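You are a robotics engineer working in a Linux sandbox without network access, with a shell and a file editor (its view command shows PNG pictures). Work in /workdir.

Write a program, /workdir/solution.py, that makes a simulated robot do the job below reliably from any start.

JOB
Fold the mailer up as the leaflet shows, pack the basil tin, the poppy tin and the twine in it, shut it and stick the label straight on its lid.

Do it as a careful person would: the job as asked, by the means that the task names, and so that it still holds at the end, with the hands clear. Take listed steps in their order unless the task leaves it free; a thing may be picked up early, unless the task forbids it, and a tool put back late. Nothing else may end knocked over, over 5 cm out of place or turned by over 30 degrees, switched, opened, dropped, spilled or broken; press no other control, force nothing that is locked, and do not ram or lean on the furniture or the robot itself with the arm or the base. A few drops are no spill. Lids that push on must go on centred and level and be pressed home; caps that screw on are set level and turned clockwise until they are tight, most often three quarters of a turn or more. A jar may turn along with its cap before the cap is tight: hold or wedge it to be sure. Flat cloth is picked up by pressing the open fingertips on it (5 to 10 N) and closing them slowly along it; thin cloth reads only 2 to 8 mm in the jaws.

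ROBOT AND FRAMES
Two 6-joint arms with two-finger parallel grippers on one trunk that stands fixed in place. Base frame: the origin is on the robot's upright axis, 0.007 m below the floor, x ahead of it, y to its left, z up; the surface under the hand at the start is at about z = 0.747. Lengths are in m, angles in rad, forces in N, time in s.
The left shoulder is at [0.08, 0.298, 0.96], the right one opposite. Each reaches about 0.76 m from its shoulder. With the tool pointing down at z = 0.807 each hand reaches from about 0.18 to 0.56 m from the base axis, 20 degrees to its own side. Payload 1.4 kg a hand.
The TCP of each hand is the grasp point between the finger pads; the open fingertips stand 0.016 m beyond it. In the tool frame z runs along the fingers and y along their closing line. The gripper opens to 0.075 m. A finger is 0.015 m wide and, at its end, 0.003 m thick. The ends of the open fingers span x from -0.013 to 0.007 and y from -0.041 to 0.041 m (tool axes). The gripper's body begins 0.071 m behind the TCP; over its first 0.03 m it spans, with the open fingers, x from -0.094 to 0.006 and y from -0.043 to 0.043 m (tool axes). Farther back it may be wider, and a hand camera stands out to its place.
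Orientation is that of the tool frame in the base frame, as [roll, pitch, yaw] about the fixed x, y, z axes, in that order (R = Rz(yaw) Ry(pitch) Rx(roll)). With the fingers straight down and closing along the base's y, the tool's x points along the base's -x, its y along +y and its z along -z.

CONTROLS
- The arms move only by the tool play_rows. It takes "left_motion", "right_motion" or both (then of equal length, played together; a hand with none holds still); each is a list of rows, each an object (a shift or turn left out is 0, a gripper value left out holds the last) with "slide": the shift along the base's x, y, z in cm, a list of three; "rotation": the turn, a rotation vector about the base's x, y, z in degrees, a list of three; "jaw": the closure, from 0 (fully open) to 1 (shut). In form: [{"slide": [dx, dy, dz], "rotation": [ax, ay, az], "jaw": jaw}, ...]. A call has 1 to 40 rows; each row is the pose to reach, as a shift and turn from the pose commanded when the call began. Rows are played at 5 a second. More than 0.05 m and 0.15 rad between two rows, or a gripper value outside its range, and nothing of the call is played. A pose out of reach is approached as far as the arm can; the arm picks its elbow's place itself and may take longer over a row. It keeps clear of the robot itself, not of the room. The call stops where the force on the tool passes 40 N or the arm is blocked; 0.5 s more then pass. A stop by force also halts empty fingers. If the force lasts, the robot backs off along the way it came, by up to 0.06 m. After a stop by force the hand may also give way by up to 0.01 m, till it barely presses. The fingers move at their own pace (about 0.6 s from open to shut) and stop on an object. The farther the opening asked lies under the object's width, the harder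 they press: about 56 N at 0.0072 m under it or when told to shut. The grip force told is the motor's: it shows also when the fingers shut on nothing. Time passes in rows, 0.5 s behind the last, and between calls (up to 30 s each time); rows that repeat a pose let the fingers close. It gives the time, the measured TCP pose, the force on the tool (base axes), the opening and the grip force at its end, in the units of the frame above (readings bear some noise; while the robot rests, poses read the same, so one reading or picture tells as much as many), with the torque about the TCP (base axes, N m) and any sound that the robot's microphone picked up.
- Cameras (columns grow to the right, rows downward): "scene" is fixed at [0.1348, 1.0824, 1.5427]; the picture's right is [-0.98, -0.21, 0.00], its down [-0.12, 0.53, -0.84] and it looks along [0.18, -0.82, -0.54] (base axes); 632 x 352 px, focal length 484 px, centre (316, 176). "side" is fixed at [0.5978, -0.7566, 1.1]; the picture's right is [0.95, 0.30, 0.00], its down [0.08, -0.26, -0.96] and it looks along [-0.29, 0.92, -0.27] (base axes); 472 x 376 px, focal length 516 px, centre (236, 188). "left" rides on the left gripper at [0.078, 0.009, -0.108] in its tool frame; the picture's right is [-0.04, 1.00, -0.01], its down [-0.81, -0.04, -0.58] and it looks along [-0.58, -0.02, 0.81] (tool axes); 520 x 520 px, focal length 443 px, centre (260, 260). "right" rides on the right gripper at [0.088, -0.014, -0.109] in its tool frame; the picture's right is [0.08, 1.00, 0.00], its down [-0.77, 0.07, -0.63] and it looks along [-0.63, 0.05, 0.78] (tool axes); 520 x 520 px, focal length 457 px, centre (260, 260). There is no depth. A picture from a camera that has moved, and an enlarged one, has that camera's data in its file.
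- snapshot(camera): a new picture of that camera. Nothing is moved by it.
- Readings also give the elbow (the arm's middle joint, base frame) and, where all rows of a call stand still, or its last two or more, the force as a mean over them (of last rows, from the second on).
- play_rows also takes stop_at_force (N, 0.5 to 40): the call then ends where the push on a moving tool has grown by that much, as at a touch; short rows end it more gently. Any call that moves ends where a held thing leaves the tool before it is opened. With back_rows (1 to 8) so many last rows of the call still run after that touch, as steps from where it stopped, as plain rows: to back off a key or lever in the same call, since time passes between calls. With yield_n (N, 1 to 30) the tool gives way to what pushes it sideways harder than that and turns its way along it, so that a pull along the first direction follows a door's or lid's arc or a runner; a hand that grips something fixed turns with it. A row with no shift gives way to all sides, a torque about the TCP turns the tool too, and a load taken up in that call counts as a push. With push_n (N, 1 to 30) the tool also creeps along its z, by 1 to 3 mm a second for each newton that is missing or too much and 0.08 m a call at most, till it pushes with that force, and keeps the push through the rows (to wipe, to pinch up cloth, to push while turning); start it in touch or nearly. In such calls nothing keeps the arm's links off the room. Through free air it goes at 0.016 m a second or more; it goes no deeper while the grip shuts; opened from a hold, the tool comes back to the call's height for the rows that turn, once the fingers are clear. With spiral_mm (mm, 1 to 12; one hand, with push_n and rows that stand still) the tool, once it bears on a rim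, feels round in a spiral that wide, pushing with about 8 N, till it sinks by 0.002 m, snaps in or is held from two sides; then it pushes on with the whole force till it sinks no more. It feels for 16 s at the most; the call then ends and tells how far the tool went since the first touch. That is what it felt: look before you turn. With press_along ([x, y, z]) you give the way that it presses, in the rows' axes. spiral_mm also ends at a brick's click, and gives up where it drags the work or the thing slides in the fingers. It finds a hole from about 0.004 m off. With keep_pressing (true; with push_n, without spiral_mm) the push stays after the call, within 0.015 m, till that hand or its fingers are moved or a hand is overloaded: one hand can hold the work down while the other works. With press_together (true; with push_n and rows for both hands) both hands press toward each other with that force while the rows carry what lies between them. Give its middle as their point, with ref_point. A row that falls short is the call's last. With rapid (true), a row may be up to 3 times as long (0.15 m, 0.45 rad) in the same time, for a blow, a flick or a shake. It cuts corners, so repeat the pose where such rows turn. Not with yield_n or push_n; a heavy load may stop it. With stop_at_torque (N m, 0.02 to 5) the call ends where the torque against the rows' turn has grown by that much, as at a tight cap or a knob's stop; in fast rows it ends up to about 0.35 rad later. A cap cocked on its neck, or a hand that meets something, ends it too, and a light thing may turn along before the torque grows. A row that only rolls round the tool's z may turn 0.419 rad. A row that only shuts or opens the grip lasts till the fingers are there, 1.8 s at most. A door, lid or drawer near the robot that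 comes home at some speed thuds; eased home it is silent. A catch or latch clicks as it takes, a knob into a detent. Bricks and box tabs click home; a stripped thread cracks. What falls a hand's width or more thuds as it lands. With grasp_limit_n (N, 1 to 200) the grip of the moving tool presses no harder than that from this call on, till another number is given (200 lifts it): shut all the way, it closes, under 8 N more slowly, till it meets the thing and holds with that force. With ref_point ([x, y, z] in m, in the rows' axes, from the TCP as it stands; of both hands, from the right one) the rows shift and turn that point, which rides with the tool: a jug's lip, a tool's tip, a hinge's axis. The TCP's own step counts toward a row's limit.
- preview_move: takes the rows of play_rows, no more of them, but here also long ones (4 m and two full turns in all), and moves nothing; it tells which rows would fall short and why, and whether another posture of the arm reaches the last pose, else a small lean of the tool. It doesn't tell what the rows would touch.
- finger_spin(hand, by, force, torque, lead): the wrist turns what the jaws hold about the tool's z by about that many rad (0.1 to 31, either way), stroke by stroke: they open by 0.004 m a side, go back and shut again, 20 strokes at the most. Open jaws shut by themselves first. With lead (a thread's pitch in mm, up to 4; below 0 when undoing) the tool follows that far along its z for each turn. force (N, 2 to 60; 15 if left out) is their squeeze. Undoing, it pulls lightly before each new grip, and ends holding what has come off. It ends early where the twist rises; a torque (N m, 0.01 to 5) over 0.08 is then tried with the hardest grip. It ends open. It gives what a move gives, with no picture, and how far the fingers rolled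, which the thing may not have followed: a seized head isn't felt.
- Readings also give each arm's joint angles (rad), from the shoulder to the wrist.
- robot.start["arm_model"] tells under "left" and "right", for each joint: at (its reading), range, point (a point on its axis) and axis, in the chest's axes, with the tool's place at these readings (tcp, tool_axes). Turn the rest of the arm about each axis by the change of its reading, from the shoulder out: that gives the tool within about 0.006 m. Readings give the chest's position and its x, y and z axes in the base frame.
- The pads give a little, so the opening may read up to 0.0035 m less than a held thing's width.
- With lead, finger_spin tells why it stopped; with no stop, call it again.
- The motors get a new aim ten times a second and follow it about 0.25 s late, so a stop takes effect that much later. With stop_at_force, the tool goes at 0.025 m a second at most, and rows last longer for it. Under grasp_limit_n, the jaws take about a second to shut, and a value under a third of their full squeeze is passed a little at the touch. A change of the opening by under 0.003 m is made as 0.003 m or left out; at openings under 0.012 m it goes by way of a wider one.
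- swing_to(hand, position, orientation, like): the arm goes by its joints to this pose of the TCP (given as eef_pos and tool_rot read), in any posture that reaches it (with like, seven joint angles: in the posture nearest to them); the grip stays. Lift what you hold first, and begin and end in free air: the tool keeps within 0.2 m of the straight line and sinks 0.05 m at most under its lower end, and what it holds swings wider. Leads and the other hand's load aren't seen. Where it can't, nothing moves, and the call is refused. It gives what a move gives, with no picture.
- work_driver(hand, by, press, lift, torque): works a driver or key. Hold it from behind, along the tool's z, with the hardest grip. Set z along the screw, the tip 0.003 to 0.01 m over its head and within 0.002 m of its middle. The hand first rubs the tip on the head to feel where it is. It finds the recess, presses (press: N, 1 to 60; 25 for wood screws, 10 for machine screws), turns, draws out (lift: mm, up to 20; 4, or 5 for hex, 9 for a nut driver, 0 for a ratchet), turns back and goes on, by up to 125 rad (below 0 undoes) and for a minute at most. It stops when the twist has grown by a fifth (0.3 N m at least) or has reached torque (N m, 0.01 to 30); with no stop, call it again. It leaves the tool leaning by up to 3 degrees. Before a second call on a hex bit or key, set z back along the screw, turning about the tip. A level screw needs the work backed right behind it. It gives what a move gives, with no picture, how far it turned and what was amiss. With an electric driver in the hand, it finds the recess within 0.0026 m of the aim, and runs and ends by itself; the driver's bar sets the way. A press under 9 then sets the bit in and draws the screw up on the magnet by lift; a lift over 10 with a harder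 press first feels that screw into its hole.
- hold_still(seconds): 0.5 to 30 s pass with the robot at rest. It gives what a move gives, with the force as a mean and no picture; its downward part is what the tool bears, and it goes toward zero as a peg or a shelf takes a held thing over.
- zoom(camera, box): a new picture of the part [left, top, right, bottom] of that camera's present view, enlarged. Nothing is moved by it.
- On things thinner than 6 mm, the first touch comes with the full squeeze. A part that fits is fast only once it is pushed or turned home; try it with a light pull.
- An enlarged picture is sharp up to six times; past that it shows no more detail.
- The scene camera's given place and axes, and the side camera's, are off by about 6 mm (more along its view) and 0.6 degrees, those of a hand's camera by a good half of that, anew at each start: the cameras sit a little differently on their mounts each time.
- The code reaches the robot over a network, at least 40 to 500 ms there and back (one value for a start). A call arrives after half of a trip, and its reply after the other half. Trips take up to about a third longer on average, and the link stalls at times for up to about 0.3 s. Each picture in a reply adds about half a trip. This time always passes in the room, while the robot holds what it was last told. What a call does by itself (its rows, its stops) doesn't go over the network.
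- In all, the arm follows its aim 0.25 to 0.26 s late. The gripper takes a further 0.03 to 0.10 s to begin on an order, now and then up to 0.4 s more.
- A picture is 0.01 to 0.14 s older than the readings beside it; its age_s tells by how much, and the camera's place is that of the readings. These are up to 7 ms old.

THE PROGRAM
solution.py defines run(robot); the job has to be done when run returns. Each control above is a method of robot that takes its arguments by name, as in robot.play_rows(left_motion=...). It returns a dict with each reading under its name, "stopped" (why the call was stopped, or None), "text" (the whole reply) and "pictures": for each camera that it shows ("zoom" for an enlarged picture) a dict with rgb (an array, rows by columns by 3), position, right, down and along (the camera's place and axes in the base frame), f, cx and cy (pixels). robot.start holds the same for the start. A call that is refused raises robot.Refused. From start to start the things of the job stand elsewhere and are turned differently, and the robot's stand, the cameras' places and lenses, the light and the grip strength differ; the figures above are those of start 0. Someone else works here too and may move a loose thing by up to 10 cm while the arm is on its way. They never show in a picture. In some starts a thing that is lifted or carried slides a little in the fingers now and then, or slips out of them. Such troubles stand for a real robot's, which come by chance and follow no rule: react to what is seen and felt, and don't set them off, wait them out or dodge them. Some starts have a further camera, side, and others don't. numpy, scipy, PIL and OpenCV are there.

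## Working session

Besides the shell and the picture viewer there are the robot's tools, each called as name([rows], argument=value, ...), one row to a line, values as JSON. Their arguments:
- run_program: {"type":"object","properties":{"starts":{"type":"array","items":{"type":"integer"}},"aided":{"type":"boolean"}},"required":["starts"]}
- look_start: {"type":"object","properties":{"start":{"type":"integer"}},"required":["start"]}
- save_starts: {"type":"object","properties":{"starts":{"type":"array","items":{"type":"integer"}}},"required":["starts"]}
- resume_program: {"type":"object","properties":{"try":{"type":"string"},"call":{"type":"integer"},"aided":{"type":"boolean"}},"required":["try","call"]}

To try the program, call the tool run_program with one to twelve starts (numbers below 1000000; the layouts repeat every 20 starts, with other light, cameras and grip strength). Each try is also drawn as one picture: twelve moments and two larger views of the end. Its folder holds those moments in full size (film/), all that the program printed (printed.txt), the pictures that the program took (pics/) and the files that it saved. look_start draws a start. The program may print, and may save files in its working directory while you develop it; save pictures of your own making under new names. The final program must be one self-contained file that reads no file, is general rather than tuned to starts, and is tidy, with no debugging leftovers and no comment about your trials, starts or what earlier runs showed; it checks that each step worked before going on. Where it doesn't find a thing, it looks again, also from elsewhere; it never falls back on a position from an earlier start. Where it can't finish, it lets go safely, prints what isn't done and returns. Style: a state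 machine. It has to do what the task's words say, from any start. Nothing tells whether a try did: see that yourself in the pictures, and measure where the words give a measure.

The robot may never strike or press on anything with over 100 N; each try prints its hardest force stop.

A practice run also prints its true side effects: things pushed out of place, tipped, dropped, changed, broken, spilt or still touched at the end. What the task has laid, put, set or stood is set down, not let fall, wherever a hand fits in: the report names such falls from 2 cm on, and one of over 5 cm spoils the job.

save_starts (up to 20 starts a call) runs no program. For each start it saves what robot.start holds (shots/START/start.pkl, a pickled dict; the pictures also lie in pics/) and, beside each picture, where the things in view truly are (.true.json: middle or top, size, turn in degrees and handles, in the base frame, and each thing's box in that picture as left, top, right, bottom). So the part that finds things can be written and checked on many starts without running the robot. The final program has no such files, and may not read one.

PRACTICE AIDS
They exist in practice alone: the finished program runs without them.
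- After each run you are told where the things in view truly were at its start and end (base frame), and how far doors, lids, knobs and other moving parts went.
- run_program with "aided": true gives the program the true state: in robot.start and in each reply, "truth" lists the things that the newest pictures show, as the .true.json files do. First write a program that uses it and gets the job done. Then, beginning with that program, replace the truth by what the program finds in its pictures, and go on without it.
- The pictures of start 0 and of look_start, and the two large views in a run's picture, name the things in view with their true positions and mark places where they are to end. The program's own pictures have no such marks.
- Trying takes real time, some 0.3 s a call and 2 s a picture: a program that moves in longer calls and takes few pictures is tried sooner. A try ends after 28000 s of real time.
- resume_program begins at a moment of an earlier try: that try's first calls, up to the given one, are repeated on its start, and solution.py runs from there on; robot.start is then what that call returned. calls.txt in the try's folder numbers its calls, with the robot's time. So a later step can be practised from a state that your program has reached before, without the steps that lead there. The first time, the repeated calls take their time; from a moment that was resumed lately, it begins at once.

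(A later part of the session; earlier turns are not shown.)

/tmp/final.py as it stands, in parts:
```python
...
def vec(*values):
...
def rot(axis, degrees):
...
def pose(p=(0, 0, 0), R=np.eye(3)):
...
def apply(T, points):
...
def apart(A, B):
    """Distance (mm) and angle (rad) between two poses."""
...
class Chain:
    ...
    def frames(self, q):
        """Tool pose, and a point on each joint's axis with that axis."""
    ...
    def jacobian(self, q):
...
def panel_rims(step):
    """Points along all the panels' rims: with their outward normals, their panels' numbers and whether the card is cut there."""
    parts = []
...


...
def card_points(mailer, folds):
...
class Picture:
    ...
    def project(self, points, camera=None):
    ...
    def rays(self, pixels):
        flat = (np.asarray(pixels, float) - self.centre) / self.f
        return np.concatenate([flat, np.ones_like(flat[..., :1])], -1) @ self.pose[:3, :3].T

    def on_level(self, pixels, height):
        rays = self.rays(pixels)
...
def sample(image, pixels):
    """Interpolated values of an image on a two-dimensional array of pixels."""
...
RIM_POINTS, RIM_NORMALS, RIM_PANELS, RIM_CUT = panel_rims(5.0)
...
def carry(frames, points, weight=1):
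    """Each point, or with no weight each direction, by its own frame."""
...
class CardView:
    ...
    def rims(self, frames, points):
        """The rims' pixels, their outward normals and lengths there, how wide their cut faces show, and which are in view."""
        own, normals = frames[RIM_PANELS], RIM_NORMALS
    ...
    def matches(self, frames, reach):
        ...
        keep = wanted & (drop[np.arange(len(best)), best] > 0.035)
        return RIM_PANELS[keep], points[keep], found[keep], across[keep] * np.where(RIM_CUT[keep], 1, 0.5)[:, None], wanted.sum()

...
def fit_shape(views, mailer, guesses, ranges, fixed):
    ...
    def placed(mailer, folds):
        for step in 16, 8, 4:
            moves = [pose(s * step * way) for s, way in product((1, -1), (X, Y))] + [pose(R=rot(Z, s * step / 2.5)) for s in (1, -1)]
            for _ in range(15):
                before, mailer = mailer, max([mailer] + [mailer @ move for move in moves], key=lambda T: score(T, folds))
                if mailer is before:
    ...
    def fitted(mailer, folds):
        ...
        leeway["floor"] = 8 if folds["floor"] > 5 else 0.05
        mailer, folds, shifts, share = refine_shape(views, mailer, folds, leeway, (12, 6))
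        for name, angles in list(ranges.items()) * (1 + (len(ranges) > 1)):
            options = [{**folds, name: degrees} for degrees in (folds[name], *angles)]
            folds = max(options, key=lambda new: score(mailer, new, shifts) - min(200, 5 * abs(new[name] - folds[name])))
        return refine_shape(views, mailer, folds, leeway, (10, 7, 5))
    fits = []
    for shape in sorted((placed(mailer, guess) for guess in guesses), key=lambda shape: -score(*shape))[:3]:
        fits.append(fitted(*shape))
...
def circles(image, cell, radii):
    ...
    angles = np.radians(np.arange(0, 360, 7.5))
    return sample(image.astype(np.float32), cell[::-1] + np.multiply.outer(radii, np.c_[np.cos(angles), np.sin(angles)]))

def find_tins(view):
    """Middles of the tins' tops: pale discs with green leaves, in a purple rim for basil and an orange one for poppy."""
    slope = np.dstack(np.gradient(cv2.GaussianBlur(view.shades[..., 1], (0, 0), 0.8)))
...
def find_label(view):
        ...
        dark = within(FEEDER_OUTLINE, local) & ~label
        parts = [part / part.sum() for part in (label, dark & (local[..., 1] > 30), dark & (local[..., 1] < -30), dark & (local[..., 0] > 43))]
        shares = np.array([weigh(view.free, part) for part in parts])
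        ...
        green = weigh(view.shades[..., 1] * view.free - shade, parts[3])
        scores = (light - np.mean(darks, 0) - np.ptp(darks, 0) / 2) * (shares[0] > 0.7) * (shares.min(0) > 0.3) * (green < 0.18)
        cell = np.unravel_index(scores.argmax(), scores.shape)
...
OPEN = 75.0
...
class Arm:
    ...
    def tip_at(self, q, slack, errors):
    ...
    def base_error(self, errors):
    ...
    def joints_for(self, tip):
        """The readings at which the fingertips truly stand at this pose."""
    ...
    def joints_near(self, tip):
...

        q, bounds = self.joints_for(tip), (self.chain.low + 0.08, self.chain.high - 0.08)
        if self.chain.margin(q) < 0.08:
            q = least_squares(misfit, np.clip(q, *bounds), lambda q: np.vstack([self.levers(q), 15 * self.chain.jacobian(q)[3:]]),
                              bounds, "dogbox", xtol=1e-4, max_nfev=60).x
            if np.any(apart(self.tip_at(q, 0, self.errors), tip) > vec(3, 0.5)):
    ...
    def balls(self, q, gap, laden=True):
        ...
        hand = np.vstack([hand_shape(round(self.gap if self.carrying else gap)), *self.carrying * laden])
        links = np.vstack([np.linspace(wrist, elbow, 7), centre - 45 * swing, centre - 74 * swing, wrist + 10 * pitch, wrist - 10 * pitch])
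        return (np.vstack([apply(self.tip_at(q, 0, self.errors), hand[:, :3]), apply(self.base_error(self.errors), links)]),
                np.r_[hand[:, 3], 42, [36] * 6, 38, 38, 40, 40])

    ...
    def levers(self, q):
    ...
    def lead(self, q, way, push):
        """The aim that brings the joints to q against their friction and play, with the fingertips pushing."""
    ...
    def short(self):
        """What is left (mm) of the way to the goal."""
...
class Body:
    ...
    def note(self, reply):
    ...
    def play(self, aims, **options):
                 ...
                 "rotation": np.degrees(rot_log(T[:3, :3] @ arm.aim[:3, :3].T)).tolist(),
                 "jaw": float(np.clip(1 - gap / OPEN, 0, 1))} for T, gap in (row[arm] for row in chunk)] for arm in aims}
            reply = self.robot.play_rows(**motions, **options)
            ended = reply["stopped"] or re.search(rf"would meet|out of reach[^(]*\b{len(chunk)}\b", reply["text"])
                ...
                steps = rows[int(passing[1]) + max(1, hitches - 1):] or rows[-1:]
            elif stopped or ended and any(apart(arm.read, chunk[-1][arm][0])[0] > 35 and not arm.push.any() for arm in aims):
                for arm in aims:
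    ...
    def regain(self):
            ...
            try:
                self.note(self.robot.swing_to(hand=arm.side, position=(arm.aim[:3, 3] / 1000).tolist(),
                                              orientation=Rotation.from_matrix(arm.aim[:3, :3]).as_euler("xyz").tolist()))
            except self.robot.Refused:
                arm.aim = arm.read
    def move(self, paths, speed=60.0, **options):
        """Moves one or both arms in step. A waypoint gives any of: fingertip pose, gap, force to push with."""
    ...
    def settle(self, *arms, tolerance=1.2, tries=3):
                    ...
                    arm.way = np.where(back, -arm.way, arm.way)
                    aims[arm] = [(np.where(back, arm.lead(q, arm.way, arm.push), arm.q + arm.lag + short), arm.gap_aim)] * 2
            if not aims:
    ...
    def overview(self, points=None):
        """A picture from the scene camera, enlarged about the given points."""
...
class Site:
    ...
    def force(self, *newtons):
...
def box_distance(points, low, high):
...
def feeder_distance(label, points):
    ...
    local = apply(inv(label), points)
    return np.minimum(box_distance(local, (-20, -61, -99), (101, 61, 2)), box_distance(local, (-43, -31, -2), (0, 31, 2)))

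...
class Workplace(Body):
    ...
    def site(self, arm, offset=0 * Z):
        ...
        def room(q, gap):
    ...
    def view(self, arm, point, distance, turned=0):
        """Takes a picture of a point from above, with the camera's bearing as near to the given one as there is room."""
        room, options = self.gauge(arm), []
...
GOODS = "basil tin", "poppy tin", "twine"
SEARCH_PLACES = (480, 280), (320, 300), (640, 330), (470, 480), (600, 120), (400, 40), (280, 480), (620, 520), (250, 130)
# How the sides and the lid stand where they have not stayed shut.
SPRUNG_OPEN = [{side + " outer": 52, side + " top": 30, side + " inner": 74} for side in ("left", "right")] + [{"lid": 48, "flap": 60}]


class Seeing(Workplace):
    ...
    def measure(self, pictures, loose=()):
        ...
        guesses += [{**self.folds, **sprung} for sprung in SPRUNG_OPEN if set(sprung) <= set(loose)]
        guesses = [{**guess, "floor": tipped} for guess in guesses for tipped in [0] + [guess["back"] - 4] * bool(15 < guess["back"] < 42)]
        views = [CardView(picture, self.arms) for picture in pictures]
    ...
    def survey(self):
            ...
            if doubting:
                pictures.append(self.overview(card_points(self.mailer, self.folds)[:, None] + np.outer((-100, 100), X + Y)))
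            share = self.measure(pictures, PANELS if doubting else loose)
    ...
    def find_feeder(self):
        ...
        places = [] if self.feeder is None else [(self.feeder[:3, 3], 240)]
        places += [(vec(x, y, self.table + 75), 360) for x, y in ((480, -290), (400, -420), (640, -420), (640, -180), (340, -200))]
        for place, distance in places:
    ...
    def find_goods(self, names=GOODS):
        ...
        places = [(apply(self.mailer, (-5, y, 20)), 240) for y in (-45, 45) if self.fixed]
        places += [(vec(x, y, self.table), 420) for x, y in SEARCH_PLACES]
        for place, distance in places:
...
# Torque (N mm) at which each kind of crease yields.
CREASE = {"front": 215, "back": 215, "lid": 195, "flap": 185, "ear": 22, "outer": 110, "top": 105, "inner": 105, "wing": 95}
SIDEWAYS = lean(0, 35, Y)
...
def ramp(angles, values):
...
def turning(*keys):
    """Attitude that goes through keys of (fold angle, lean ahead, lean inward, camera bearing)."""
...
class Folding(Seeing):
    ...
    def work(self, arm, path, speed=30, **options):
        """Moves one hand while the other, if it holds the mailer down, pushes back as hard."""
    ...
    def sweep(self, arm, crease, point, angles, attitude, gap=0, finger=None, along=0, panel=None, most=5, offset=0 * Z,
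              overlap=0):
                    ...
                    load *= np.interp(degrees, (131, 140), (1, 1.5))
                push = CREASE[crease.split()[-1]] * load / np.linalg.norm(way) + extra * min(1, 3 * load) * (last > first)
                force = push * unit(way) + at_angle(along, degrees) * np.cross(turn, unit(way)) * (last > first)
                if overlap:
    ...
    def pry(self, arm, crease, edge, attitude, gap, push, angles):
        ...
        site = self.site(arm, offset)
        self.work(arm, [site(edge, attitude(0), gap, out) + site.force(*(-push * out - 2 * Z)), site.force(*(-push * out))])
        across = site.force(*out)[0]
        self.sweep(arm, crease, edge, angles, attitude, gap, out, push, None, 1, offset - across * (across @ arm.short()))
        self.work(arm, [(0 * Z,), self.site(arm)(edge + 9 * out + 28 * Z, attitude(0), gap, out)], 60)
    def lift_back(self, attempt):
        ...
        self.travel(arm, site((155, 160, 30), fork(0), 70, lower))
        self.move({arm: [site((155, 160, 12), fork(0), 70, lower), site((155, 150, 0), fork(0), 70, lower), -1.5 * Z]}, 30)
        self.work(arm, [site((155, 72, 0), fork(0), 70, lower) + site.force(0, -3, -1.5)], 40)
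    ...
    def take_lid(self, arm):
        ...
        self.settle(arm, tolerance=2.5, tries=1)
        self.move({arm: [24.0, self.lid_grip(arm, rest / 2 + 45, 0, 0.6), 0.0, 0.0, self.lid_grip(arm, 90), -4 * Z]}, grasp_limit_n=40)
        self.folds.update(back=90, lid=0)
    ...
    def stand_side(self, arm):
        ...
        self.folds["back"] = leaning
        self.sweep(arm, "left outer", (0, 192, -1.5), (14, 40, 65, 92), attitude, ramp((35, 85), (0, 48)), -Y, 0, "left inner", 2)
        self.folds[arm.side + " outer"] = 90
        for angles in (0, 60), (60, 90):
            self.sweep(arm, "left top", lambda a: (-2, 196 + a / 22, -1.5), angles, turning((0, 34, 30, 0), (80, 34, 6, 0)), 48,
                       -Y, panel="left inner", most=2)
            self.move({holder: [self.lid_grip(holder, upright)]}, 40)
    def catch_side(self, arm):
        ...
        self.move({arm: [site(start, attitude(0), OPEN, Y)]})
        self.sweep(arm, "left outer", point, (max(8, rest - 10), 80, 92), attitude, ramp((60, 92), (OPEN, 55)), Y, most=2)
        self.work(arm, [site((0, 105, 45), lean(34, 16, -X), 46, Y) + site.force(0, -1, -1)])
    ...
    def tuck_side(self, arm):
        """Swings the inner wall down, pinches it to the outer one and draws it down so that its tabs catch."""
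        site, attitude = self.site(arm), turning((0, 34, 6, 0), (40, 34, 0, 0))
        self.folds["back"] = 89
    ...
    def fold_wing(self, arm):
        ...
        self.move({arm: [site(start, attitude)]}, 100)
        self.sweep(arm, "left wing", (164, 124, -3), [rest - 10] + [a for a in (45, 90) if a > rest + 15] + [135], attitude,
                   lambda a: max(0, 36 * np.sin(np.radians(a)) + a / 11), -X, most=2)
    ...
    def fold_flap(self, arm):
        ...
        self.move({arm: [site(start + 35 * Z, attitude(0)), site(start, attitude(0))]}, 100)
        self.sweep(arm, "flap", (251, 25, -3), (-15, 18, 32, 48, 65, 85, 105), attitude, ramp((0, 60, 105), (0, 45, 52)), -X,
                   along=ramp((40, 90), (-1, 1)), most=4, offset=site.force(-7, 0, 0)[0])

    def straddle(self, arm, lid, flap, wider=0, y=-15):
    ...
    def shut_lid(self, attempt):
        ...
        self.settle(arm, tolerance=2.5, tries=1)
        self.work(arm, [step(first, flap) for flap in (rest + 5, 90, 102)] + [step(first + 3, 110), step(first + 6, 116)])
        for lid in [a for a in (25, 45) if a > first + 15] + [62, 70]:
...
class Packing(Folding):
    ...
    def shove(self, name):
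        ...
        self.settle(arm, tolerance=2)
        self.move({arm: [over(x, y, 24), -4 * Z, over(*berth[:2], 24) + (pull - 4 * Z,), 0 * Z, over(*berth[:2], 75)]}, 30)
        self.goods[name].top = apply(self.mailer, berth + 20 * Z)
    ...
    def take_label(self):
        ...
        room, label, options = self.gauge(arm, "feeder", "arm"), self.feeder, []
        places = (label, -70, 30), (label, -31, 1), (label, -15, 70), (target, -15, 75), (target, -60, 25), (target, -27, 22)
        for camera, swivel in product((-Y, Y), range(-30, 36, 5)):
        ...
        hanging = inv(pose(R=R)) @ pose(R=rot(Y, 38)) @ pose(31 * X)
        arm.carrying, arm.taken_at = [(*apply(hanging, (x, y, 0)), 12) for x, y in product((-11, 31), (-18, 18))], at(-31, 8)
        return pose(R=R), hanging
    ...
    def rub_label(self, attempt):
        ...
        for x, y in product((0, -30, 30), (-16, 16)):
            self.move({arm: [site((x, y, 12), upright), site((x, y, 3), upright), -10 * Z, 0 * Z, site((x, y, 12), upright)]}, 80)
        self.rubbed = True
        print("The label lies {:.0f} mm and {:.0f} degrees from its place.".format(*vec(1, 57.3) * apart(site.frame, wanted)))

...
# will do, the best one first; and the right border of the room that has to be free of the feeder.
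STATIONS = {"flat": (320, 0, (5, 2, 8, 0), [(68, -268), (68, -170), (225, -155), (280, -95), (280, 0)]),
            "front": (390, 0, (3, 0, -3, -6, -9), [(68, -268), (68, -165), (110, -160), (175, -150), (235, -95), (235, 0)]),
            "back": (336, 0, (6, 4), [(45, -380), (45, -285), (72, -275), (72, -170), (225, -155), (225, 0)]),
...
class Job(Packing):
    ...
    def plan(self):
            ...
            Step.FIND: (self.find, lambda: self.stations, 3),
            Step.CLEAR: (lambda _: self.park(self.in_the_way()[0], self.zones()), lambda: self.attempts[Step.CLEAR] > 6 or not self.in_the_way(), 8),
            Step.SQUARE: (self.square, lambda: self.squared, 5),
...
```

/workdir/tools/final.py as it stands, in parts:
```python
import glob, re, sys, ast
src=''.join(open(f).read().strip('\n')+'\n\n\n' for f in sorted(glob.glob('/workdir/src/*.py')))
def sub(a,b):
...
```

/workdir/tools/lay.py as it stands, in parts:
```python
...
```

```bash
cd /workdir; mkdir -p old/v6; cp src/*.py old/v6/; cp /tmp/final.py /tmp/final0.py; cat > /tmp/wrap.py <<'EOF'
import glob
files={f:open(f).read() for f in glob.glob('/workdir/src/*.py')}
def r(a,b):
    hit=[f for f in files if a in files[f]]
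    assert len(hit)==1 and files[hit[0]].count(a)==1,(a,hit)
    files[hit[0]]=files[hit[0]].replace(a,b)
def w(before,after,indent=None):
    """wrap between before and after, aligning with the open bracket"""
    a=before+' '+after
    hit=[f for f in files if a in files[f]]
    assert len(hit)==1 and files[hit[0]].count(a)==1,(a,hit)
    s=files[hit[0]]; i=s.index(a)+len(before)
    if indent is None:
        d=0; j=i
        while True:
            j-=1
            if s[j] in ')]}': d+=1
            if s[j] in '([{':
                if d==0: break
                d-=1
        indent=j-s.rfind('\n',0,j)
    files[hit[0]]=s[:i]+'\n'+' '*indent+s[i+1:]
r("Points along all the panels' rims: with their outward normals, their panels' numbers and whether the card is cut there.","Points along the panels' rims, their outward normals, their panels' numbers and where the card is cut.")
r("The rims' pixels, their outward normals and lengths there, how wide their cut faces show, and which are in view.","The rims' pixels, outward normals and lengths, how wide their cut faces show, and which are in view.")
r("""        return RIM_PANELS[keep], points[keep], found[keep], across[keep] * np.where(RIM_CUT[keep], 1, 0.5)[:, None], wanted.sum()""",
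"""        weights = np.where(RIM_CUT[keep], 1, 0.5)[:, None]
        return RIM_PANELS[keep], points[keep], found[keep], across[keep] * weights, wanted.sum()""")
r("""        return np.concatenate([
            np.sum((view.picture.project(carry(frames[panels], points) + shift) - found) * across, 1)
            for view, (panels, points, found, across, _), shift in zip(views, matches, v[20:].reshape(-1, 3))]) / (1.5 + reach / 3)""",
"""        gaps = [np.sum((view.picture.project(carry(frames[panels], points) + shift) - found) * across, 1)
                for view, (panels, points, found, across, _), shift in zip(views, matches, v[20:].reshape(-1, 3))]
        return np.concatenate(gaps) / (1.5 + reach / 3)""")
r("""product((1, -1), (X, Y))] + [pose(R=rot(Z, s * step / 2.5)) for s in (1, -1)]""","""product((1, -1), (X, Y))]
            moves += [pose(R=rot(Z, s * step / 2.5)) for s in (1, -1)]""")
r("""before, mailer = mailer, max([mailer] +""","""before = mailer
                mailer = max([mailer] +""")
w("folds = max(options,","key=lambda new")
r("mailer, folds, shifts, share = refine_shape","mailer, folds, shifts, _ = refine_shape")
r("""    return sample(image.astype(np.float32), cell[::-1] + np.multiply.outer(radii, np.c_[np.cos(angles), np.sin(angles)]))""",
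"""    around = np.multiply.outer(radii, np.c_[np.cos(angles), np.sin(angles)])
    return sample(image.astype(np.float32), cell[::-1] + around)""")
r("pale discs with green leaves, in a purple rim for basil and an orange one for poppy.","pale discs with green leaves, rimmed purple for basil and orange for poppy.")
r("""        parts = [part / part.sum() for part in (label, dark & (local[..., 1] > 30), dark & (local[..., 1] < -30), dark & (local[..., 0] > 43))]""",
"""        borders = dark & (local[..., 1] > 30), dark & (local[..., 1] < -30), dark & (local[..., 0] > 43)
        parts = [part / part.sum() for part in (label, *borders)]""")
r("""        scores = (light - np.mean(darks, 0) - np.ptp(darks, 0) / 2) * (shares[0] > 0.7) * (shares.min(0) > 0.3) * (green < 0.18)""",
"""        likely = (shares[0] > 0.7) & (shares.min(0) > 0.3) & (green < 0.18)
        scores = (light - np.mean(darks, 0) - np.ptp(darks, 0) / 2) * likely""")
r("""            q = least_squares(misfit, np.clip(q, *bounds), lambda q: np.vstack([self.levers(q), 15 * self.chain.jacobian(q)[3:]]),
                              bounds, "dogbox", xtol=1e-4, max_nfev=60).x""","""            q = least_squares(misfit, np.clip(q, *bounds), slopes, bounds, "dogbox", xtol=1e-4, max_nfev=60).x""")
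r("""        q, bounds = self.joints_for(tip), (""","""        def slopes(q):
            return np.vstack([self.levers(q), 15 * self.chain.jacobian(q)[3:]])

        q, bounds = self.joints_for(tip), (""")
w("centre - 74 * swing,","wrist + 10 * pitch")
r("""        return (np.vstack([apply(self.tip_at(q, 0, self.errors), hand[:, :3]), apply(self.base_error(self.errors), links)]),
                np.r_[hand[:, 3], 42, [36] * 6, 38, 38, 40, 40])""","""        middles = apply(self.tip_at(q, 0, self.errors), hand[:, :3]), apply(self.base_error(self.errors), links)
        return np.vstack(middles), np.r_[hand[:, 3], 42, [36] * 6, 38, 38, 40, 40]""")
r(""" 0, 1))} for T, gap in (row[arm] for row in chunk)] for arm in aims}""",""" 0, 1))}
                for T, gap in (row[arm] for row in chunk)] for arm in aims}""")
w("> 35 and not arm.push.any()","for arm in aims):")
r("""            try:
                self.note(self.robot.swing_to(hand=arm.side, position=(arm.aim[:3, 3] / 1000).tolist(),
                                              orientation=Rotation.from_matrix(arm.aim[:3, :3]).as_euler("xyz").tolist()))""",
"""            place, turn = arm.aim[:3, 3] / 1000, Rotation.from_matrix(arm.aim[:3, :3]).as_euler("xyz")
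            try:
                self.note(self.robot.swing_to(hand=arm.side, position=place.tolist(), orientation=turn.tolist()))""")
r("""                    aims[arm] = [(np.where(back, arm.lead(q, arm.way, arm.push), arm.q + arm.lag + short), arm.gap_aim)] * 2""",
"""                    aim = np.where(back, arm.lead(q, arm.way, arm.push), arm.q + arm.lag + short)
                    aims[arm] = [(aim, arm.gap_aim)] * 2""")
w("(101, 61, 2)),","box_distance(local, (-43")
r("Takes a picture of a point from above, with the camera's bearing as near to the given one as there is room.","Takes a picture of a point from above, the camera's bearing as near to the given one as there is room.")
r("""SEARCH_PLACES = (480, 280), (320, 300), (640, 330), (470, 480), (600, 120), (400, 40), (280, 480), (620, 520), (250, 130)""",
"""SEARCH_PLACES = [(480, 280), (320, 300), (640, 330), (470, 480), (600, 120), (400, 40), (280, 480), (620, 520),
                 (250, 130)]""")
r(""" for side in ("left", "right")] + [{"lid": 48, "flap": 60}]""",""" for side in ("left", "right")]
SPRUNG_OPEN.append({"lid": 48, "flap": 60})""")
w("for guess in guesses","for tipped in [0]")
r("""                pictures.append(self.overview(card_points(self.mailer, self.folds)[:, None] + np.outer((-100, 100), X + Y)))""",
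"""                around = card_points(self.mailer, self.folds)[:, None] + np.outer((-100, 100), X + Y)
                pictures.append(self.overview(around))""")
r("""for x, y in ((480, -290), (400, -420), (640, -420), (640, -180), (340, -200))]""","for x, y in FEEDER_SEARCH]")
r("""SEARCH_PLACES = [(480, 280), (320, 300), (640, 330), (470, 480), (600, 120), (400, 40), (280, 480), (620, 520),
                 (250, 130)]""","""# Points of the table whose views together cover what the left and the right hand can reach.
GOODS_SEARCH = [(480, 280), (320, 300), (640, 330), (470, 480), (600, 120), (400, 40), (280, 480), (620, 520),
                (250, 130)]
FEEDER_SEARCH = [(480, -290), (400, -420), (640, -420), (640, -180), (340, -200)]""")
r("for x, y in SEARCH_PLACES]","for x, y in GOODS_SEARCH]")
w('"flap": 185,','"ear": 22')
r("""                push = CREASE[crease.split()[-1]] * load / np.linalg.norm(way) + extra * min(1, 3 * load) * (last > first)""",
"""                push = CREASE[crease.split()[-1]] * load / np.linalg.norm(way)
                push += extra * min(1, 3 * load) * (last > first)""")
w("site.force(*(-push * out - 2 * Z)),","site.force(*(-push * out))])")
r("""        self.sweep(arm, crease, edge, angles, attitude, gap, out, push, None, 1, offset - across * (across @ arm.short()))""",
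"""        offset = offset - across * (across @ arm.short())
        self.sweep(arm, crease, edge, angles, attitude, gap, out, along=push, most=1, offset=offset)""")
w("site((155, 150, 0), fork(0), 70, lower),","-1.5 * Z]}, 30)")
w("self.lid_grip(arm, 90), -4 * Z]},","grasp_limit_n=40)")
r("""ramp((35, 85), (0, 48)), -Y, 0, "left inner", 2)""","""ramp((35, 85), (0, 48)), -Y,
                   panel="left inner", most=2)""")
r("""angles, turning((0, 34, 30, 0), (80, 34, 6, 0)), 48,
                       -Y, panel""","""angles,
                       turning((0, 34, 30, 0), (80, 34, 6, 0)), 48, -Y, panel""")
w("ramp((60, 92), (OPEN, 55)), Y,","most=2)")
r("""        self.sweep(arm, "left wing", (164, 124, -3), [rest - 10] + [a for a in (45, 90) if a > rest + 15] + [135], attitude,""",
"""        angles = [rest - 10] + [a for a in (45, 90) if a > rest + 15] + [135]
        self.sweep(arm, "left wing", (164, 124, -3), angles, attitude,""")
r("""85, 105), attitude, ramp((0, 60, 105), (0, 45, 52)), -X,
                   along=ramp((40, 90), (-1, 1)), most=4, offset=site.force(-7, 0, 0)[0])""","""85, 105), attitude,
                   ramp((0, 60, 105), (0, 45, 52)), -X, along=ramp((40, 90), (-1, 1)), most=4,
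                   offset=site.force(-7, 0, 0)[0])""")
r("""        self.work(arm, [step(first, flap) for flap in (rest + 5, 90, 102)] + [step(first + 3, 110), step(first + 6, 116)])""",
"""        pinch = [step(first, flap) for flap in (rest + 5, 90, 102)]
        self.work(arm, pinch + [step(first + 3, 110), step(first + 6, 116)])""")
w("(pull - 4 * Z,), 0 * Z,","over(*berth[:2], 75)]}")
r("""        places = (label, -70, 30), (label, -31, 1), (label, -15, 70), (target, -15, 75), (target, -60, 25), (target, -27, 22)""",
"""        places = [(label, -70, 30), (label, -31, 1), (label, -15, 70),
                  (target, -15, 75), (target, -60, 25), (target, -27, 22)]""")
r("""        arm.carrying, arm.taken_at = [(*apply(hanging, (x, y, 0)), 12) for x, y in product((-11, 31), (-18, 18))], at(-31, 8)""",
"""        arm.carrying = [(*apply(hanging, (x, y, 0)), 12) for x, y in product((-11, 31), (-18, 18))]
        arm.taken_at = at(-31, 8)""")
r("""            self.move({arm: [site((x, y, 12), upright), site((x, y, 3), upright), -10 * Z, 0 * Z, site((x, y, 12), upright)]}, 80)""",
"""            above, on = (site((x, y, z), upright) for z in (12, 3))
            self.move({arm: [above, on, -10 * Z, 0 * Z, above]}, 80)""")
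r("""        print("The label lies {:.0f} mm and {:.0f} degrees from its place.".format(*vec(1, 57.3) * apart(site.frame, wanted)))""",
"""        distance, angle = apart(site.frame, wanted)
        print(f"The label lies {distance:.0f} mm and {np.degrees(angle):.0f} degrees from its place.")""")
w('"front": (390, 0, (3, 0, -3, -6, -9),',"[(68, -268)")
w("self.zones()),","lambda: self.attempts[Step.CLEAR] > 6")
r("""site, attitude = self.site(arm), turning((0, 34, 6, 0), (40, 34, 0, 0))""","""attitude = turning((0, 34, 6, 0), (40, 34, 0, 0))""")
for f,s in files.items(): open(f,'w').write(s)
EOF
python3 /tmp/wrap.py && python3 tools/final.py /tmp/final.py | grep -v "unused const"; awk 'length>120{print FNR": "$0}' /tmp/final.py; cat tools/dry.py | head -60; cat dryall
```

```text
2236 lines; over 120: 0 longest 120
# kinematic rehearsal of the whole job on saved layouts
import glob,sys,os
os.chdir('/tmp')
for f in sorted(glob.glob('/workdir/src/*.py'))+['/workdir/exp/dev.py','/workdir/tools/lay.py']: exec(compile(open(f).read(),f,'exec'))
VERB=os.environ.get('V'); FOOT={'left':[],'right':[]}
say=lambda *a: print(*a) if VERB else None
class Fake:
    class Refused(Exception): pass
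    grip={"left":0,"right":0}
    def __init__(s,k): s.start=pickle.load(open(f'/workdir/shots/{k}/start.pkl','rb')); s.n=s.t=0; s.k=k
    def snapshot(s,camera): return s.start
def card_green_at(*a): return .3
finger_edges=sight_blank=lambda *a:None
lim=lambda n: -11 if 'hands' in n or 'tin' in n else 0
_jn=Arm.joints_near; DEV={}
def jn(a,T):
    q=_jn(a,T); k=SEQ[-1]+a.side[0]; DEV[k]=max(DEV.get(k,0),np.degrees(apart(a.tip_at(q,0,a.errors),T)[1])); return q
Arm.joints_near=jn
class DryJob(Job):
    def find_mailer(s):
        s.clear_view(); s.mailer=true_state(list(LAY[s.robot.k].values()))[0]
    def measure(s,p,d=0): return 1
    def held_label(s,h): s.view(s.left,apply(s.right.tip@h,20*X),240); return s.right.tip@h
    def label_near(s,p,e): return e
    def reach_for(s,n,t,h): s.travel(s.left,(s.grip(s.foot(n),t,h,40),OPEN)); return s.foot(n)
    def glance(s,t): pass
    def take_lid(s,a): w=s.width; s.width=2.5; Job.take_lid(s,a); s.width=w
    def drag(s,g):
        m=s.mailer; Job.drag(s,g); v=min(box_distance(apply(inv(s.feeder),card_points(blend(m,g,t),s.folds)),(-20,-61,-99),(101,61,2)).min() for t in np.linspace(.2,1,6))
        if v<15: s.bad.setdefault(s.step_name+'/drag',[]).append({'card':v})
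    def hold(s,arm,gap,press,*o):
        v=max(s.ease(arm,[s.site(arm)(*x,gap)],s.gauge(arm,'card')) for x in o); Job.hold(s,arm,gap,press,*o)
        if v<8: s.bad.setdefault(s.step_name+'/hold',[]).append({'ease':v})
    def settle(s,*a,**k): pass
    def fold_wing(s,a): s.width=5; Job.fold_wing(s,a); s.width=0
    def look(s,a): a.mount=np.eye(4); return s.scene_view
    def label_in(s,p,g=0): return lab(s.robot.k)
    def find_again(s,n): s.view(s.left,s.goods[n].top,230)
    def goods_in(s,p): return {n:Good(1000*vec(*t['centre'][:2],t['foot_top_z'][1]),500*t['size'][0]) for n in GOODS for t in [LAY[s.robot.k][n]] if s.step_name=='FIND'}
    def pick_up(s,n,*a): s.width=2*s.goods[n].radius; s.target=n; Job.pick_up(s,n,*a)
    def set_down(s,n,f,*a): Job.set_down(s,n,f,*a); s.width=0; s.target=None; s.notes.append(f'{n[0]}{f[:2].round().astype(int)}') if s.step_name=='CLEAR' or a[-1]<50 else 0
    def checkpoint(s,step,k): s.step_name=step.name; say(step.name); SEQ.append(step.name)
    def play(s,aims,**k):
        s.robot.n+=1; s.heard+='click'*any(a.push[2]<-19 or a.gap_aim==40 for a in aims); s.robot.t+=.7; worst={}
        for step in zip(*aims.values()):
            s.robot.t+=.2
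            for arm,(q,gap) in zip(aims,step): arm.q=q; arm.gap_aim=gap; arm.gap=max(gap,s.width); arm.slack=0*q
            if s.mailer is None: continue
            for arm in aims:
                p,r=arm.balls(arm.q,arm.gap); o=s.other(arm); b,rb=o.balls(o.q,o.gap)
                d=dict(joint=arm.chain.margin(arm.q+arm.bend(arm.q)@arm.push)*100,hands=(cdist(p,b)-r[:,None]-rb).min()-15,stand=(box_distance(p,(-200,-440,0),(174,440,853))-r).min(),table=(p[:,2]-r)[r>10].min()-s.table)
                if s.feeder is not None and s.step_name!='LABEL': d['feeder']=(feeder_distance(s.feeder,p)-r).min()
                d.update({n:(g.distance(p)-r).min() for n,g in s.goods.items() if n!=s.target})
                for n,v in d.items(): worst[arm.side[0]+':'+n]=min(v,worst.get(arm.side[0]+':'+n,99))
                fr=[f.name for f in traceback.extract_stack()]
                if 'travel' not in fr and 'drag' not in fr and s.step_name in('FRONT','LIFT','BACK','LEFT_EARS','RIGHT_EARS','LEFT_SIDE','RIGHT_SIDE','WING','SHUT'):
                    m=apply(inv(s.mailer),p); FOOT[arm.side].append((s.step_name,m,r))
        w=' '.join(f'{n}={v:.0f}' for n,v in worst.items() if v<lim(n))
        if w: s.bad.setdefault(s.step_name+'/'+[f for f in fr if f not in('move','play','work')][-1],[]).append({n:v for n,v in worst.items() if v<lim(n)})
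Arm.lead=lambda a,q,w,p:q; Arm.short=lambda a:0*Z
#!/bin/bash
cd /workdir; export OMP_NUM_THREADS=1; (python3 tools/dry.py 0 1 2 3 4 5 6 7 8 9 > /tmp/a.txt 2>&1 &  python3 tools/dry.py 10 11 12 13 14 15 16 17 18 19 > /tmp/b.txt 2>&1; wait); cat /tmp/a.txt /tmp/b.txt | sed 's/;.*//' | cut -c1-260 | awk '!s[$0]++'
```

```bash
cd /workdir; python3 -c "
import numpy as np
try: None@np.eye(4)
except Exception as e: print(type(e))"; export OMP_NUM_THREADS=1; (timeout 400 python3 tools/dry.py 0 2>&1 | cut -c1-300 & timeout 400 python3 tools/dry.py 7 2>&1 | cut -c1-300; wait); python3 tools/final.py | grep -v "unused const"; python3 -c "import solution"; cp solution.py old/final_a.py; sed -n 1,40p solution.py
```

```text
<class 'ValueError'>
The label lies 0 mm and 0 degrees from its place.
0 320,10,5 390,10,0 336,10,6 368,45,0 368,10,0 404,20,0 418,10,-12 385,10,0 b[455 370] t[560 370] b[396 -36] p[396  56] t[374  10] LEFT_SIDEr~3 RIGHT_SIDEl~5 SHUTr~3 CLEAR2 LIFT2
     LABEL/stick_label r:twine=-6
The label lies 0 mm and 0 degrees from its place.
7 320,-15,5 391,-15,3 336,-15,6 368,-15,0 368,-15,0 404,-15,0 398,-15,0 385,-15,0 b[490 310] p[385 340] t[560 370] b[396 -61] p[396  31] t[374 -15] CLEAR3 LIFT2
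     LABEL/stick_label r:twine=-5
2236 lines; over 120: 0 longest 120
"""Folds a flat mailer into a box, packs two tins and the twine, shuts the lid and sticks the label on.

The job is a state machine (Step, Job.plan, Job.run). Each state has an action, a check that tells from pictures,
touch or sound whether it is done, and a number of attempts. After each action the mailer's place and folds are
measured anew by fitting a hinged model of its panels to the hand cameras' pictures. The flat blank also serves as
the target on which the errors of the arms' readings are learned.

Lengths are in mm, forces in N, fold and hand angles in degrees, joint angles in rad.
"""

import re
from collections import Counter
from contextlib import suppress
from enum import Enum
from functools import lru_cache, partial
from itertools import product

import cv2
import numpy as np
from scipy.optimize import least_squares
from scipy.spatial import cKDTree
from scipy.spatial.distance import cdist
from scipy.spatial.transform import Rotation

X, Y, Z = np.eye(3)


# ---------------------------------------------------------------- geometry

def vec(*values):
    return np.array(values, float)


def unit(v):
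    return v / np.linalg.norm(v, axis=-1, keepdims=True)


def rotvec(v):
    """Rotation matrix of a rotation vector in rad."""
    return cv2.Rodrigues(np.asarray(v, float))[0]
```

run_program(starts=[200,201,202,203,204,205,206,207,208,209,210,211], aided=false)

```text
start 200: the program ran to its end; ended at 1570 s after 811 calls; force stops 0; side effects: none; picture: runs/084_start200/film.png
truly, at the start (base frame, m): mailer middle [0.306, 0.013, 0.749], turned -95.0 degrees; basil tin middle [0.525, 0.293, 0.756], turned -100.0 degrees; mailer inside top [0.31, 0.013, 0.75], turned -95.0 degrees; poppy tin middle [0.252, 0.364, 0.756], turned 78.0 degrees; twine middle [0.325, 0.318, 0.757], turned 119.0 degrees; label middle [0.506, -0.265, 0.822], turned -91.0 degrees; mailer front wall middle [0.225, 0.02, 0.749], turned to -0.0 degrees (shut 90.0, open 0.0); mailer left inner wall middle [0.322, 0.205, 0.749], turned to 0.0 degrees (shut 90.0, open 0.0); mailer right front ear middle [0.217, -0.103, 0.749], turned to -0.0 degrees (shut 90.0, open 0.0); mailer right outer wall middle [0.296, -0.117, 0.749], turned to -0.0 degrees (shut 90.0, open 0.0); mailer left wall top middle [0.319, 0.175, 0.749], turned to 0.0 degrees (shut 90.0, open 0.0); mailer back wall middle [0.388, 0.007, 0.749], turned to -0.0 degrees (shut 90.0, open 0.0); mailer right wall top middle [0.294, -0.148, 0.749], turned to 0.0 degrees (shut 90.0, open 0.0); mailer left outer wall middle [0.317, 0.144, 0.749], turned to -0.0 degrees (shut 90.0, open 0.0); mailer right back ear middle [0.376, -0.116, 0.749], turned to 0.0 degrees (shut 90.0, open 0.0); mailer right inner wall middle [0.291, -0.178, 0.749], turned to 0.0 degrees (shut 90.0, open 0.0)
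truly, at the end (base frame, m): mailer middle [0.365, -0.003, 0.749], turned -90.0 degrees; basil tin middle [0.373, -0.05, 0.759], turned -116.0 degrees; mailer inside top [0.369, -0.003, 0.75], turned -90.0 degrees; poppy tin middle [0.378, 0.046, 0.759], turned 139.0 degrees; twine middle [0.352, 0.0, 0.76], turned 119.0 degrees; label middle [0.365, -0.024, 0.803], turned -91.0 degrees; mailer right wall top middle [0.364, -0.103, 0.804], turned to 80.7 degrees (shut 90.0, open 0.0); mailer right front ear middle [0.334, -0.103, 0.775], turned to 89.5 degrees (shut 90.0, open 0.0); mailer left wall top middle [0.366, 0.098, 0.804], turned to 80.6 degrees (shut 90.0, open 0.0); mailer right outer wall middle [0.364, -0.106, 0.776], turned to 89.6 degrees (shut 90.0, open 0.0); mailer left front ear middle [0.335, 0.098, 0.775], turned to 89.5 degrees (shut 90.0, open 0.0); label feeder middle [0.546, -0.266, 0.785], turned -91.0 degrees; mailer right inner wall middle [0.364, -0.099, 0.778], turned to 98.5 degrees (shut 90.0, open 0.0); mailer left outer wall middle [0.366, 0.101, 0.776], turned to 89.6 degrees (shut 90.0, open 0.0); mailer right lid wing middle [0.365, -0.094, 0.781], turned to 93.0 degrees (shut 90.0, open 0.0); mailer left inner wall middle [0.366, 0.094, 0.778], turned to 98.5 degrees (shut 90.0, open 0.0)
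truly, parts that move: mailer front wall turns from 90 (shut) to 0 (open) degrees: -0 at the start, -0 to 160.3 on the way, 89.4 at the end; mailer left inner wall turns from 90 (shut) to 0 (open) degrees: 0 at the start, 0 to 109.4 on the way, 98.5 at the end; mailer right front ear turns from 90 (shut) to 0 (open) degrees: -0 at the start, -75.3 to 144.3 on the way, 89.5 at the end; mailer right outer wall turns from 90 (shut) to 0 (open) degrees: -0 at the start, -0 to 90.5 on the way, 89.6 at the end; mailer left wall top turns from 90 (shut) to 0 (open) degrees: 0 at the start, -0.1 to 90.3 on the way, 80.6 at the end; mailer back wall turns from 90 (shut) to 0 (open) degrees: -0 at the start, -0 to 91.4 on the way, 91 at the end; mailer right wall top turns from 90 (shut) to 0 (open) degrees: 0 at the start, -0.3 to 99.4 on the way, 80.7 at the end; mailer left outer wall turns from 90 (shut) to 0 (open) degrees: -0 at the start, -0.1 to 92.6 on the way, 89.6 at the end
The label lies 5 mm and 1 degrees from its place.

start 201: the program ran to its end; ended at 1882 s after 818 calls; force stops 0; side effects: none; picture: runs/084_start201/film.png
truly, at the start (base frame, m): mailer middle [0.393, 0.017, 0.745], turned -107.0 degrees; basil tin middle [0.491, 0.324, 0.753], turned 137.0 degrees; mailer inside top [0.397, 0.015, 0.746], turned -107.0 degrees; poppy tin middle [0.601, 0.297, 0.753], turned -107.0 degrees; twine middle [0.254, 0.337, 0.753], turned 67.0 degrees; label middle [0.474, -0.239, 0.818], turned -109.0 degrees; mailer left front ear middle [0.353, 0.158, 0.745], turned to -0.0 degrees (shut 90.0, open 0.0); mailer left inner wall middle [0.45, 0.2, 0.745], turned to 0.0 degrees (shut 90.0, open 0.0); mailer left wall top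 middle [0.441, 0.171, 0.745], turned to 0.0 degrees (shut 90.0, open 0.0); mailer right inner wall middle [0.336, -0.167, 0.745], turned to 0.0 degrees (shut 90.0, open 0.0); mailer left outer wall middle [0.432, 0.142, 0.745], turned to -0.0 degrees (shut 90.0, open 0.0); label feeder middle [0.512, -0.252, 0.781], turned -109.0 degrees; mailer right wall top middle [0.345, -0.138, 0.745], turned to 0.0 degrees (shut 90.0, open 0.0); mailer front wall middle [0.315, 0.041, 0.745], turned to -0.0 degrees (shut 90.0, open 0.0); mailer left back ear middle [0.506, 0.111, 0.745], turned to 0.0 degrees (shut 90.0, open 0.0); mailer right outer wall middle [0.354, -0.109, 0.745], turned to -0.0 degrees (shut 90.0, open 0.0)
truly, at the end (base frame, m): mailer middle [0.389, -0.004, 0.745], turned -89.0 degrees; basil tin middle [0.398, -0.051, 0.756], turned 120.0 degrees; mailer inside top [0.393, -0.004, 0.746], turned -89.0 degrees; poppy tin middle [0.399, 0.04, 0.756], turned -91.0 degrees; twine middle [0.377, -0.004, 0.756], turned 52.0 degrees; label middle [0.39, -0.024, 0.799], turned -91.0 degrees; label feeder middle [0.512, -0.252, 0.781], turned -109.0 degrees; mailer right wall top middle [0.391, -0.105, 0.8], turned to 80.9 degrees (shut 90.0, open 0.0); mailer right front ear middle [0.361, -0.105, 0.771], turned to 89.5 degrees (shut 90.0, open 0.0); mailer left wall top middle [0.387, 0.096, 0.8], turned to 80.9 degrees (shut 90.0, open 0.0); mailer right outer wall middle [0.391, -0.108, 0.772], turned to 89.6 degrees (shut 90.0, open 0.0); mailer right inner wall middle [0.391, -0.101, 0.774], turned to 98.3 degrees (shut 90.0, open 0.0); mailer left front ear middle [0.356, 0.095, 0.771], turned to 89.5 degrees (shut 90.0, open 0.0); mailer right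 lid wing middle [0.392, -0.095, 0.777], turned to 94.3 degrees (shut 90.0, open 0.0); mailer left outer wall middle [0.386, 0.099, 0.772], turned to 89.6 degrees (shut 90.0, open 0.0); mailer right back ear middle [0.421, -0.104, 0.77], turned to 89.5 degrees (shut 90.0, open 0.0)
truly, parts that move: mailer left front ear turns from 90 (shut) to 0 (open) degrees: -0 at the start, -73.6 to 147.2 on the way, 89.5 at the end; mailer left inner wall turns from 90 (shut) to 0 (open) degrees: 0 at the start, 0 to 99.7 on the way, 98.2 at the end; mailer left wall top turns from 90 (shut) to 0 (open) degrees: 0 at the start, -0.1 to 98.6 on the way, 80.9 at the end; mailer right inner wall turns from 90 (shut) to 0 (open) degrees: 0 at the start, 0 to 104.1 on the way, 98.3 at the end; mailer left outer wall turns from 90 (shut) to 0 (open) degrees: -0 at the start, -0.1 to 91.9 on the way, 89.6 at the end; mailer right wall top turns from 90 (shut) to 0 (open) degrees: 0 at the start, -0.3 to 99 on the way, 80.9 at the end; mailer front wall turns from 90 (shut) to 0 (open) degrees: -0 at the start, -0 to 159.7 on the way, 89.4 at the end; mailer left back ear turns from 90 (shut) to 0 (open) degrees: 0 at the start, -3.3 to 159.3 on the way, 89.5 at the end
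The label lies 3 mm and 3 degrees from its place.

start 202: the program ran to its end; ended at 1620 s after 764 calls; force stops 0; side effects: none; picture: runs/084_start202/film.png
truly, at the start (base frame, m): mailer middle [0.374, -0.075, 0.751], turned -109.0 degrees; basil tin middle [0.609, 0.255, 0.758], turned -157.0 degrees; mailer inside top [0.378, -0.077, 0.752], turned -109.0 degrees; poppy tin middle [0.466, 0.165, 0.758], turned -39.0 degrees; twine middle [0.56, 0.115, 0.759], turned -62.0 degrees; label middle [0.435, -0.329, 0.824], turned -97.0 degrees; mailer front wall middle [0.297, -0.048, 0.751], turned to -0.0 degrees (shut 90.0, open 0.0); mailer right front ear middle [0.257, -0.165, 0.751], turned to -0.0 degrees (shut 90.0, open 0.0); mailer right outer wall middle [0.33, -0.199, 0.751], turned to -0.0 degrees (shut 90.0, open 0.0); mailer right wall top middle [0.32, -0.228, 0.751], turned to 0.0 degrees (shut 90.0, open 0.0); mailer back wall middle [0.451, -0.102, 0.751], turned to -0.0 degrees (shut 90.0, open 0.0); mailer right back ear middle [0.408, -0.218, 0.751], turned to 0.0 degrees (shut 90.0, open 0.0); mailer right inner wall middle [0.31, -0.256, 0.751], turned to 0.0 degrees (shut 90.0, open 0.0); mailer left front ear middle [0.339, 0.068, 0.751], turned to -0.0 degrees (shut 90.0, open 0.0); mailer left outer wall middle [0.417, 0.048, 0.751], turned to -0.0 degrees (shut 90.0, open 0.0); mailer lid middle [0.526, -0.129, 0.751], turned to -0.0 degrees (shut 90.0, open 0.0)
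truly, at the end (base frame, m): mailer middle [0.372, -0.025, 0.751], turned -90.0 degrees; basil tin middle [0.385, -0.07, 0.761], turned -156.0 degrees; mailer inside top [0.376, -0.025, 0.752], turned -90.0 degrees; poppy tin middle [0.386, 0.021, 0.761], turned -84.0 degrees; twine middle [0.358, -0.024, 0.762], turned -63.0 degrees; label middle [0.372, -0.044, 0.805], turned -90.0 degrees; label feeder middle [0.475, -0.334, 0.787], turned -97.0 degrees; mailer right wall top middle [0.371, -0.125, 0.806], turned to 81.3 degrees (shut 90.0, open 0.0); mailer right front ear middle [0.34, -0.125, 0.777], turned to 89.5 degrees (shut 90.0, open 0.0); mailer right outer wall middle [0.371, -0.129, 0.779], turned to 89.6 degrees (shut 90.0, open 0.0); mailer right inner wall middle [0.371, -0.121, 0.78], turned to 97.8 degrees (shut 90.0, open 0.0); mailer right lid wing middle [0.372, -0.115, 0.784], turned to 94.7 degrees (shut 90.0, open 0.0); mailer right back ear middle [0.401, -0.125, 0.777], turned to 89.5 degrees (shut 90.0, open 0.0); mailer left wall top middle [0.372, 0.075, 0.807], turned to 80.3 degrees (shut 90.0, open 0.0); mailer left front ear middle [0.342, 0.075, 0.777], turned to 89.5 degrees (shut 90.0, open 0.0); mailer left outer wall middle [0.373, 0.078, 0.779], turned to 89.6 degrees (shut 90.0, open 0.0)
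truly, parts that move: mailer front wall turns from 90 (shut) to 0 (open) degrees: -0 at the start, -0 to 160.7 on the way, 89.4 at the end; mailer right front ear turns from 90 (shut) to 0 (open) degrees: -0 at the start, -76.9 to 146.9 on the way, 89.5 at the end; mailer right outer wall turns from 90 (shut) to 0 (open) degrees: -0 at the start, -0.1 to 90.5 on the way, 89.6 at the end; mailer right wall top turns from 90 (shut) to 0 (open) degrees: 0 at the start, -0.2 to 99.2 on the way, 81.3 at the end; mailer back wall turns from 90 (shut) to 0 (open) degrees: -0 at the start, -0 to 91.4 on the way, 91 at the end; mailer right back ear turns from 90 (shut) to 0 (open) degrees: 0 at the start, -3.1 to 152.6 on the way, 89.5 at the end; mailer right inner wall turns from 90 (shut) to 0 (open) degrees: 0 at the start, -0.2 to 99.4 on the way, 97.8 at the end; mailer left front ear turns from 90 (shut) to 0 (open) degrees: -0 at the start, -76.9 to 149.1 on the way, 89.5 at the end
The label lies 3 mm and 0 degrees from its place.

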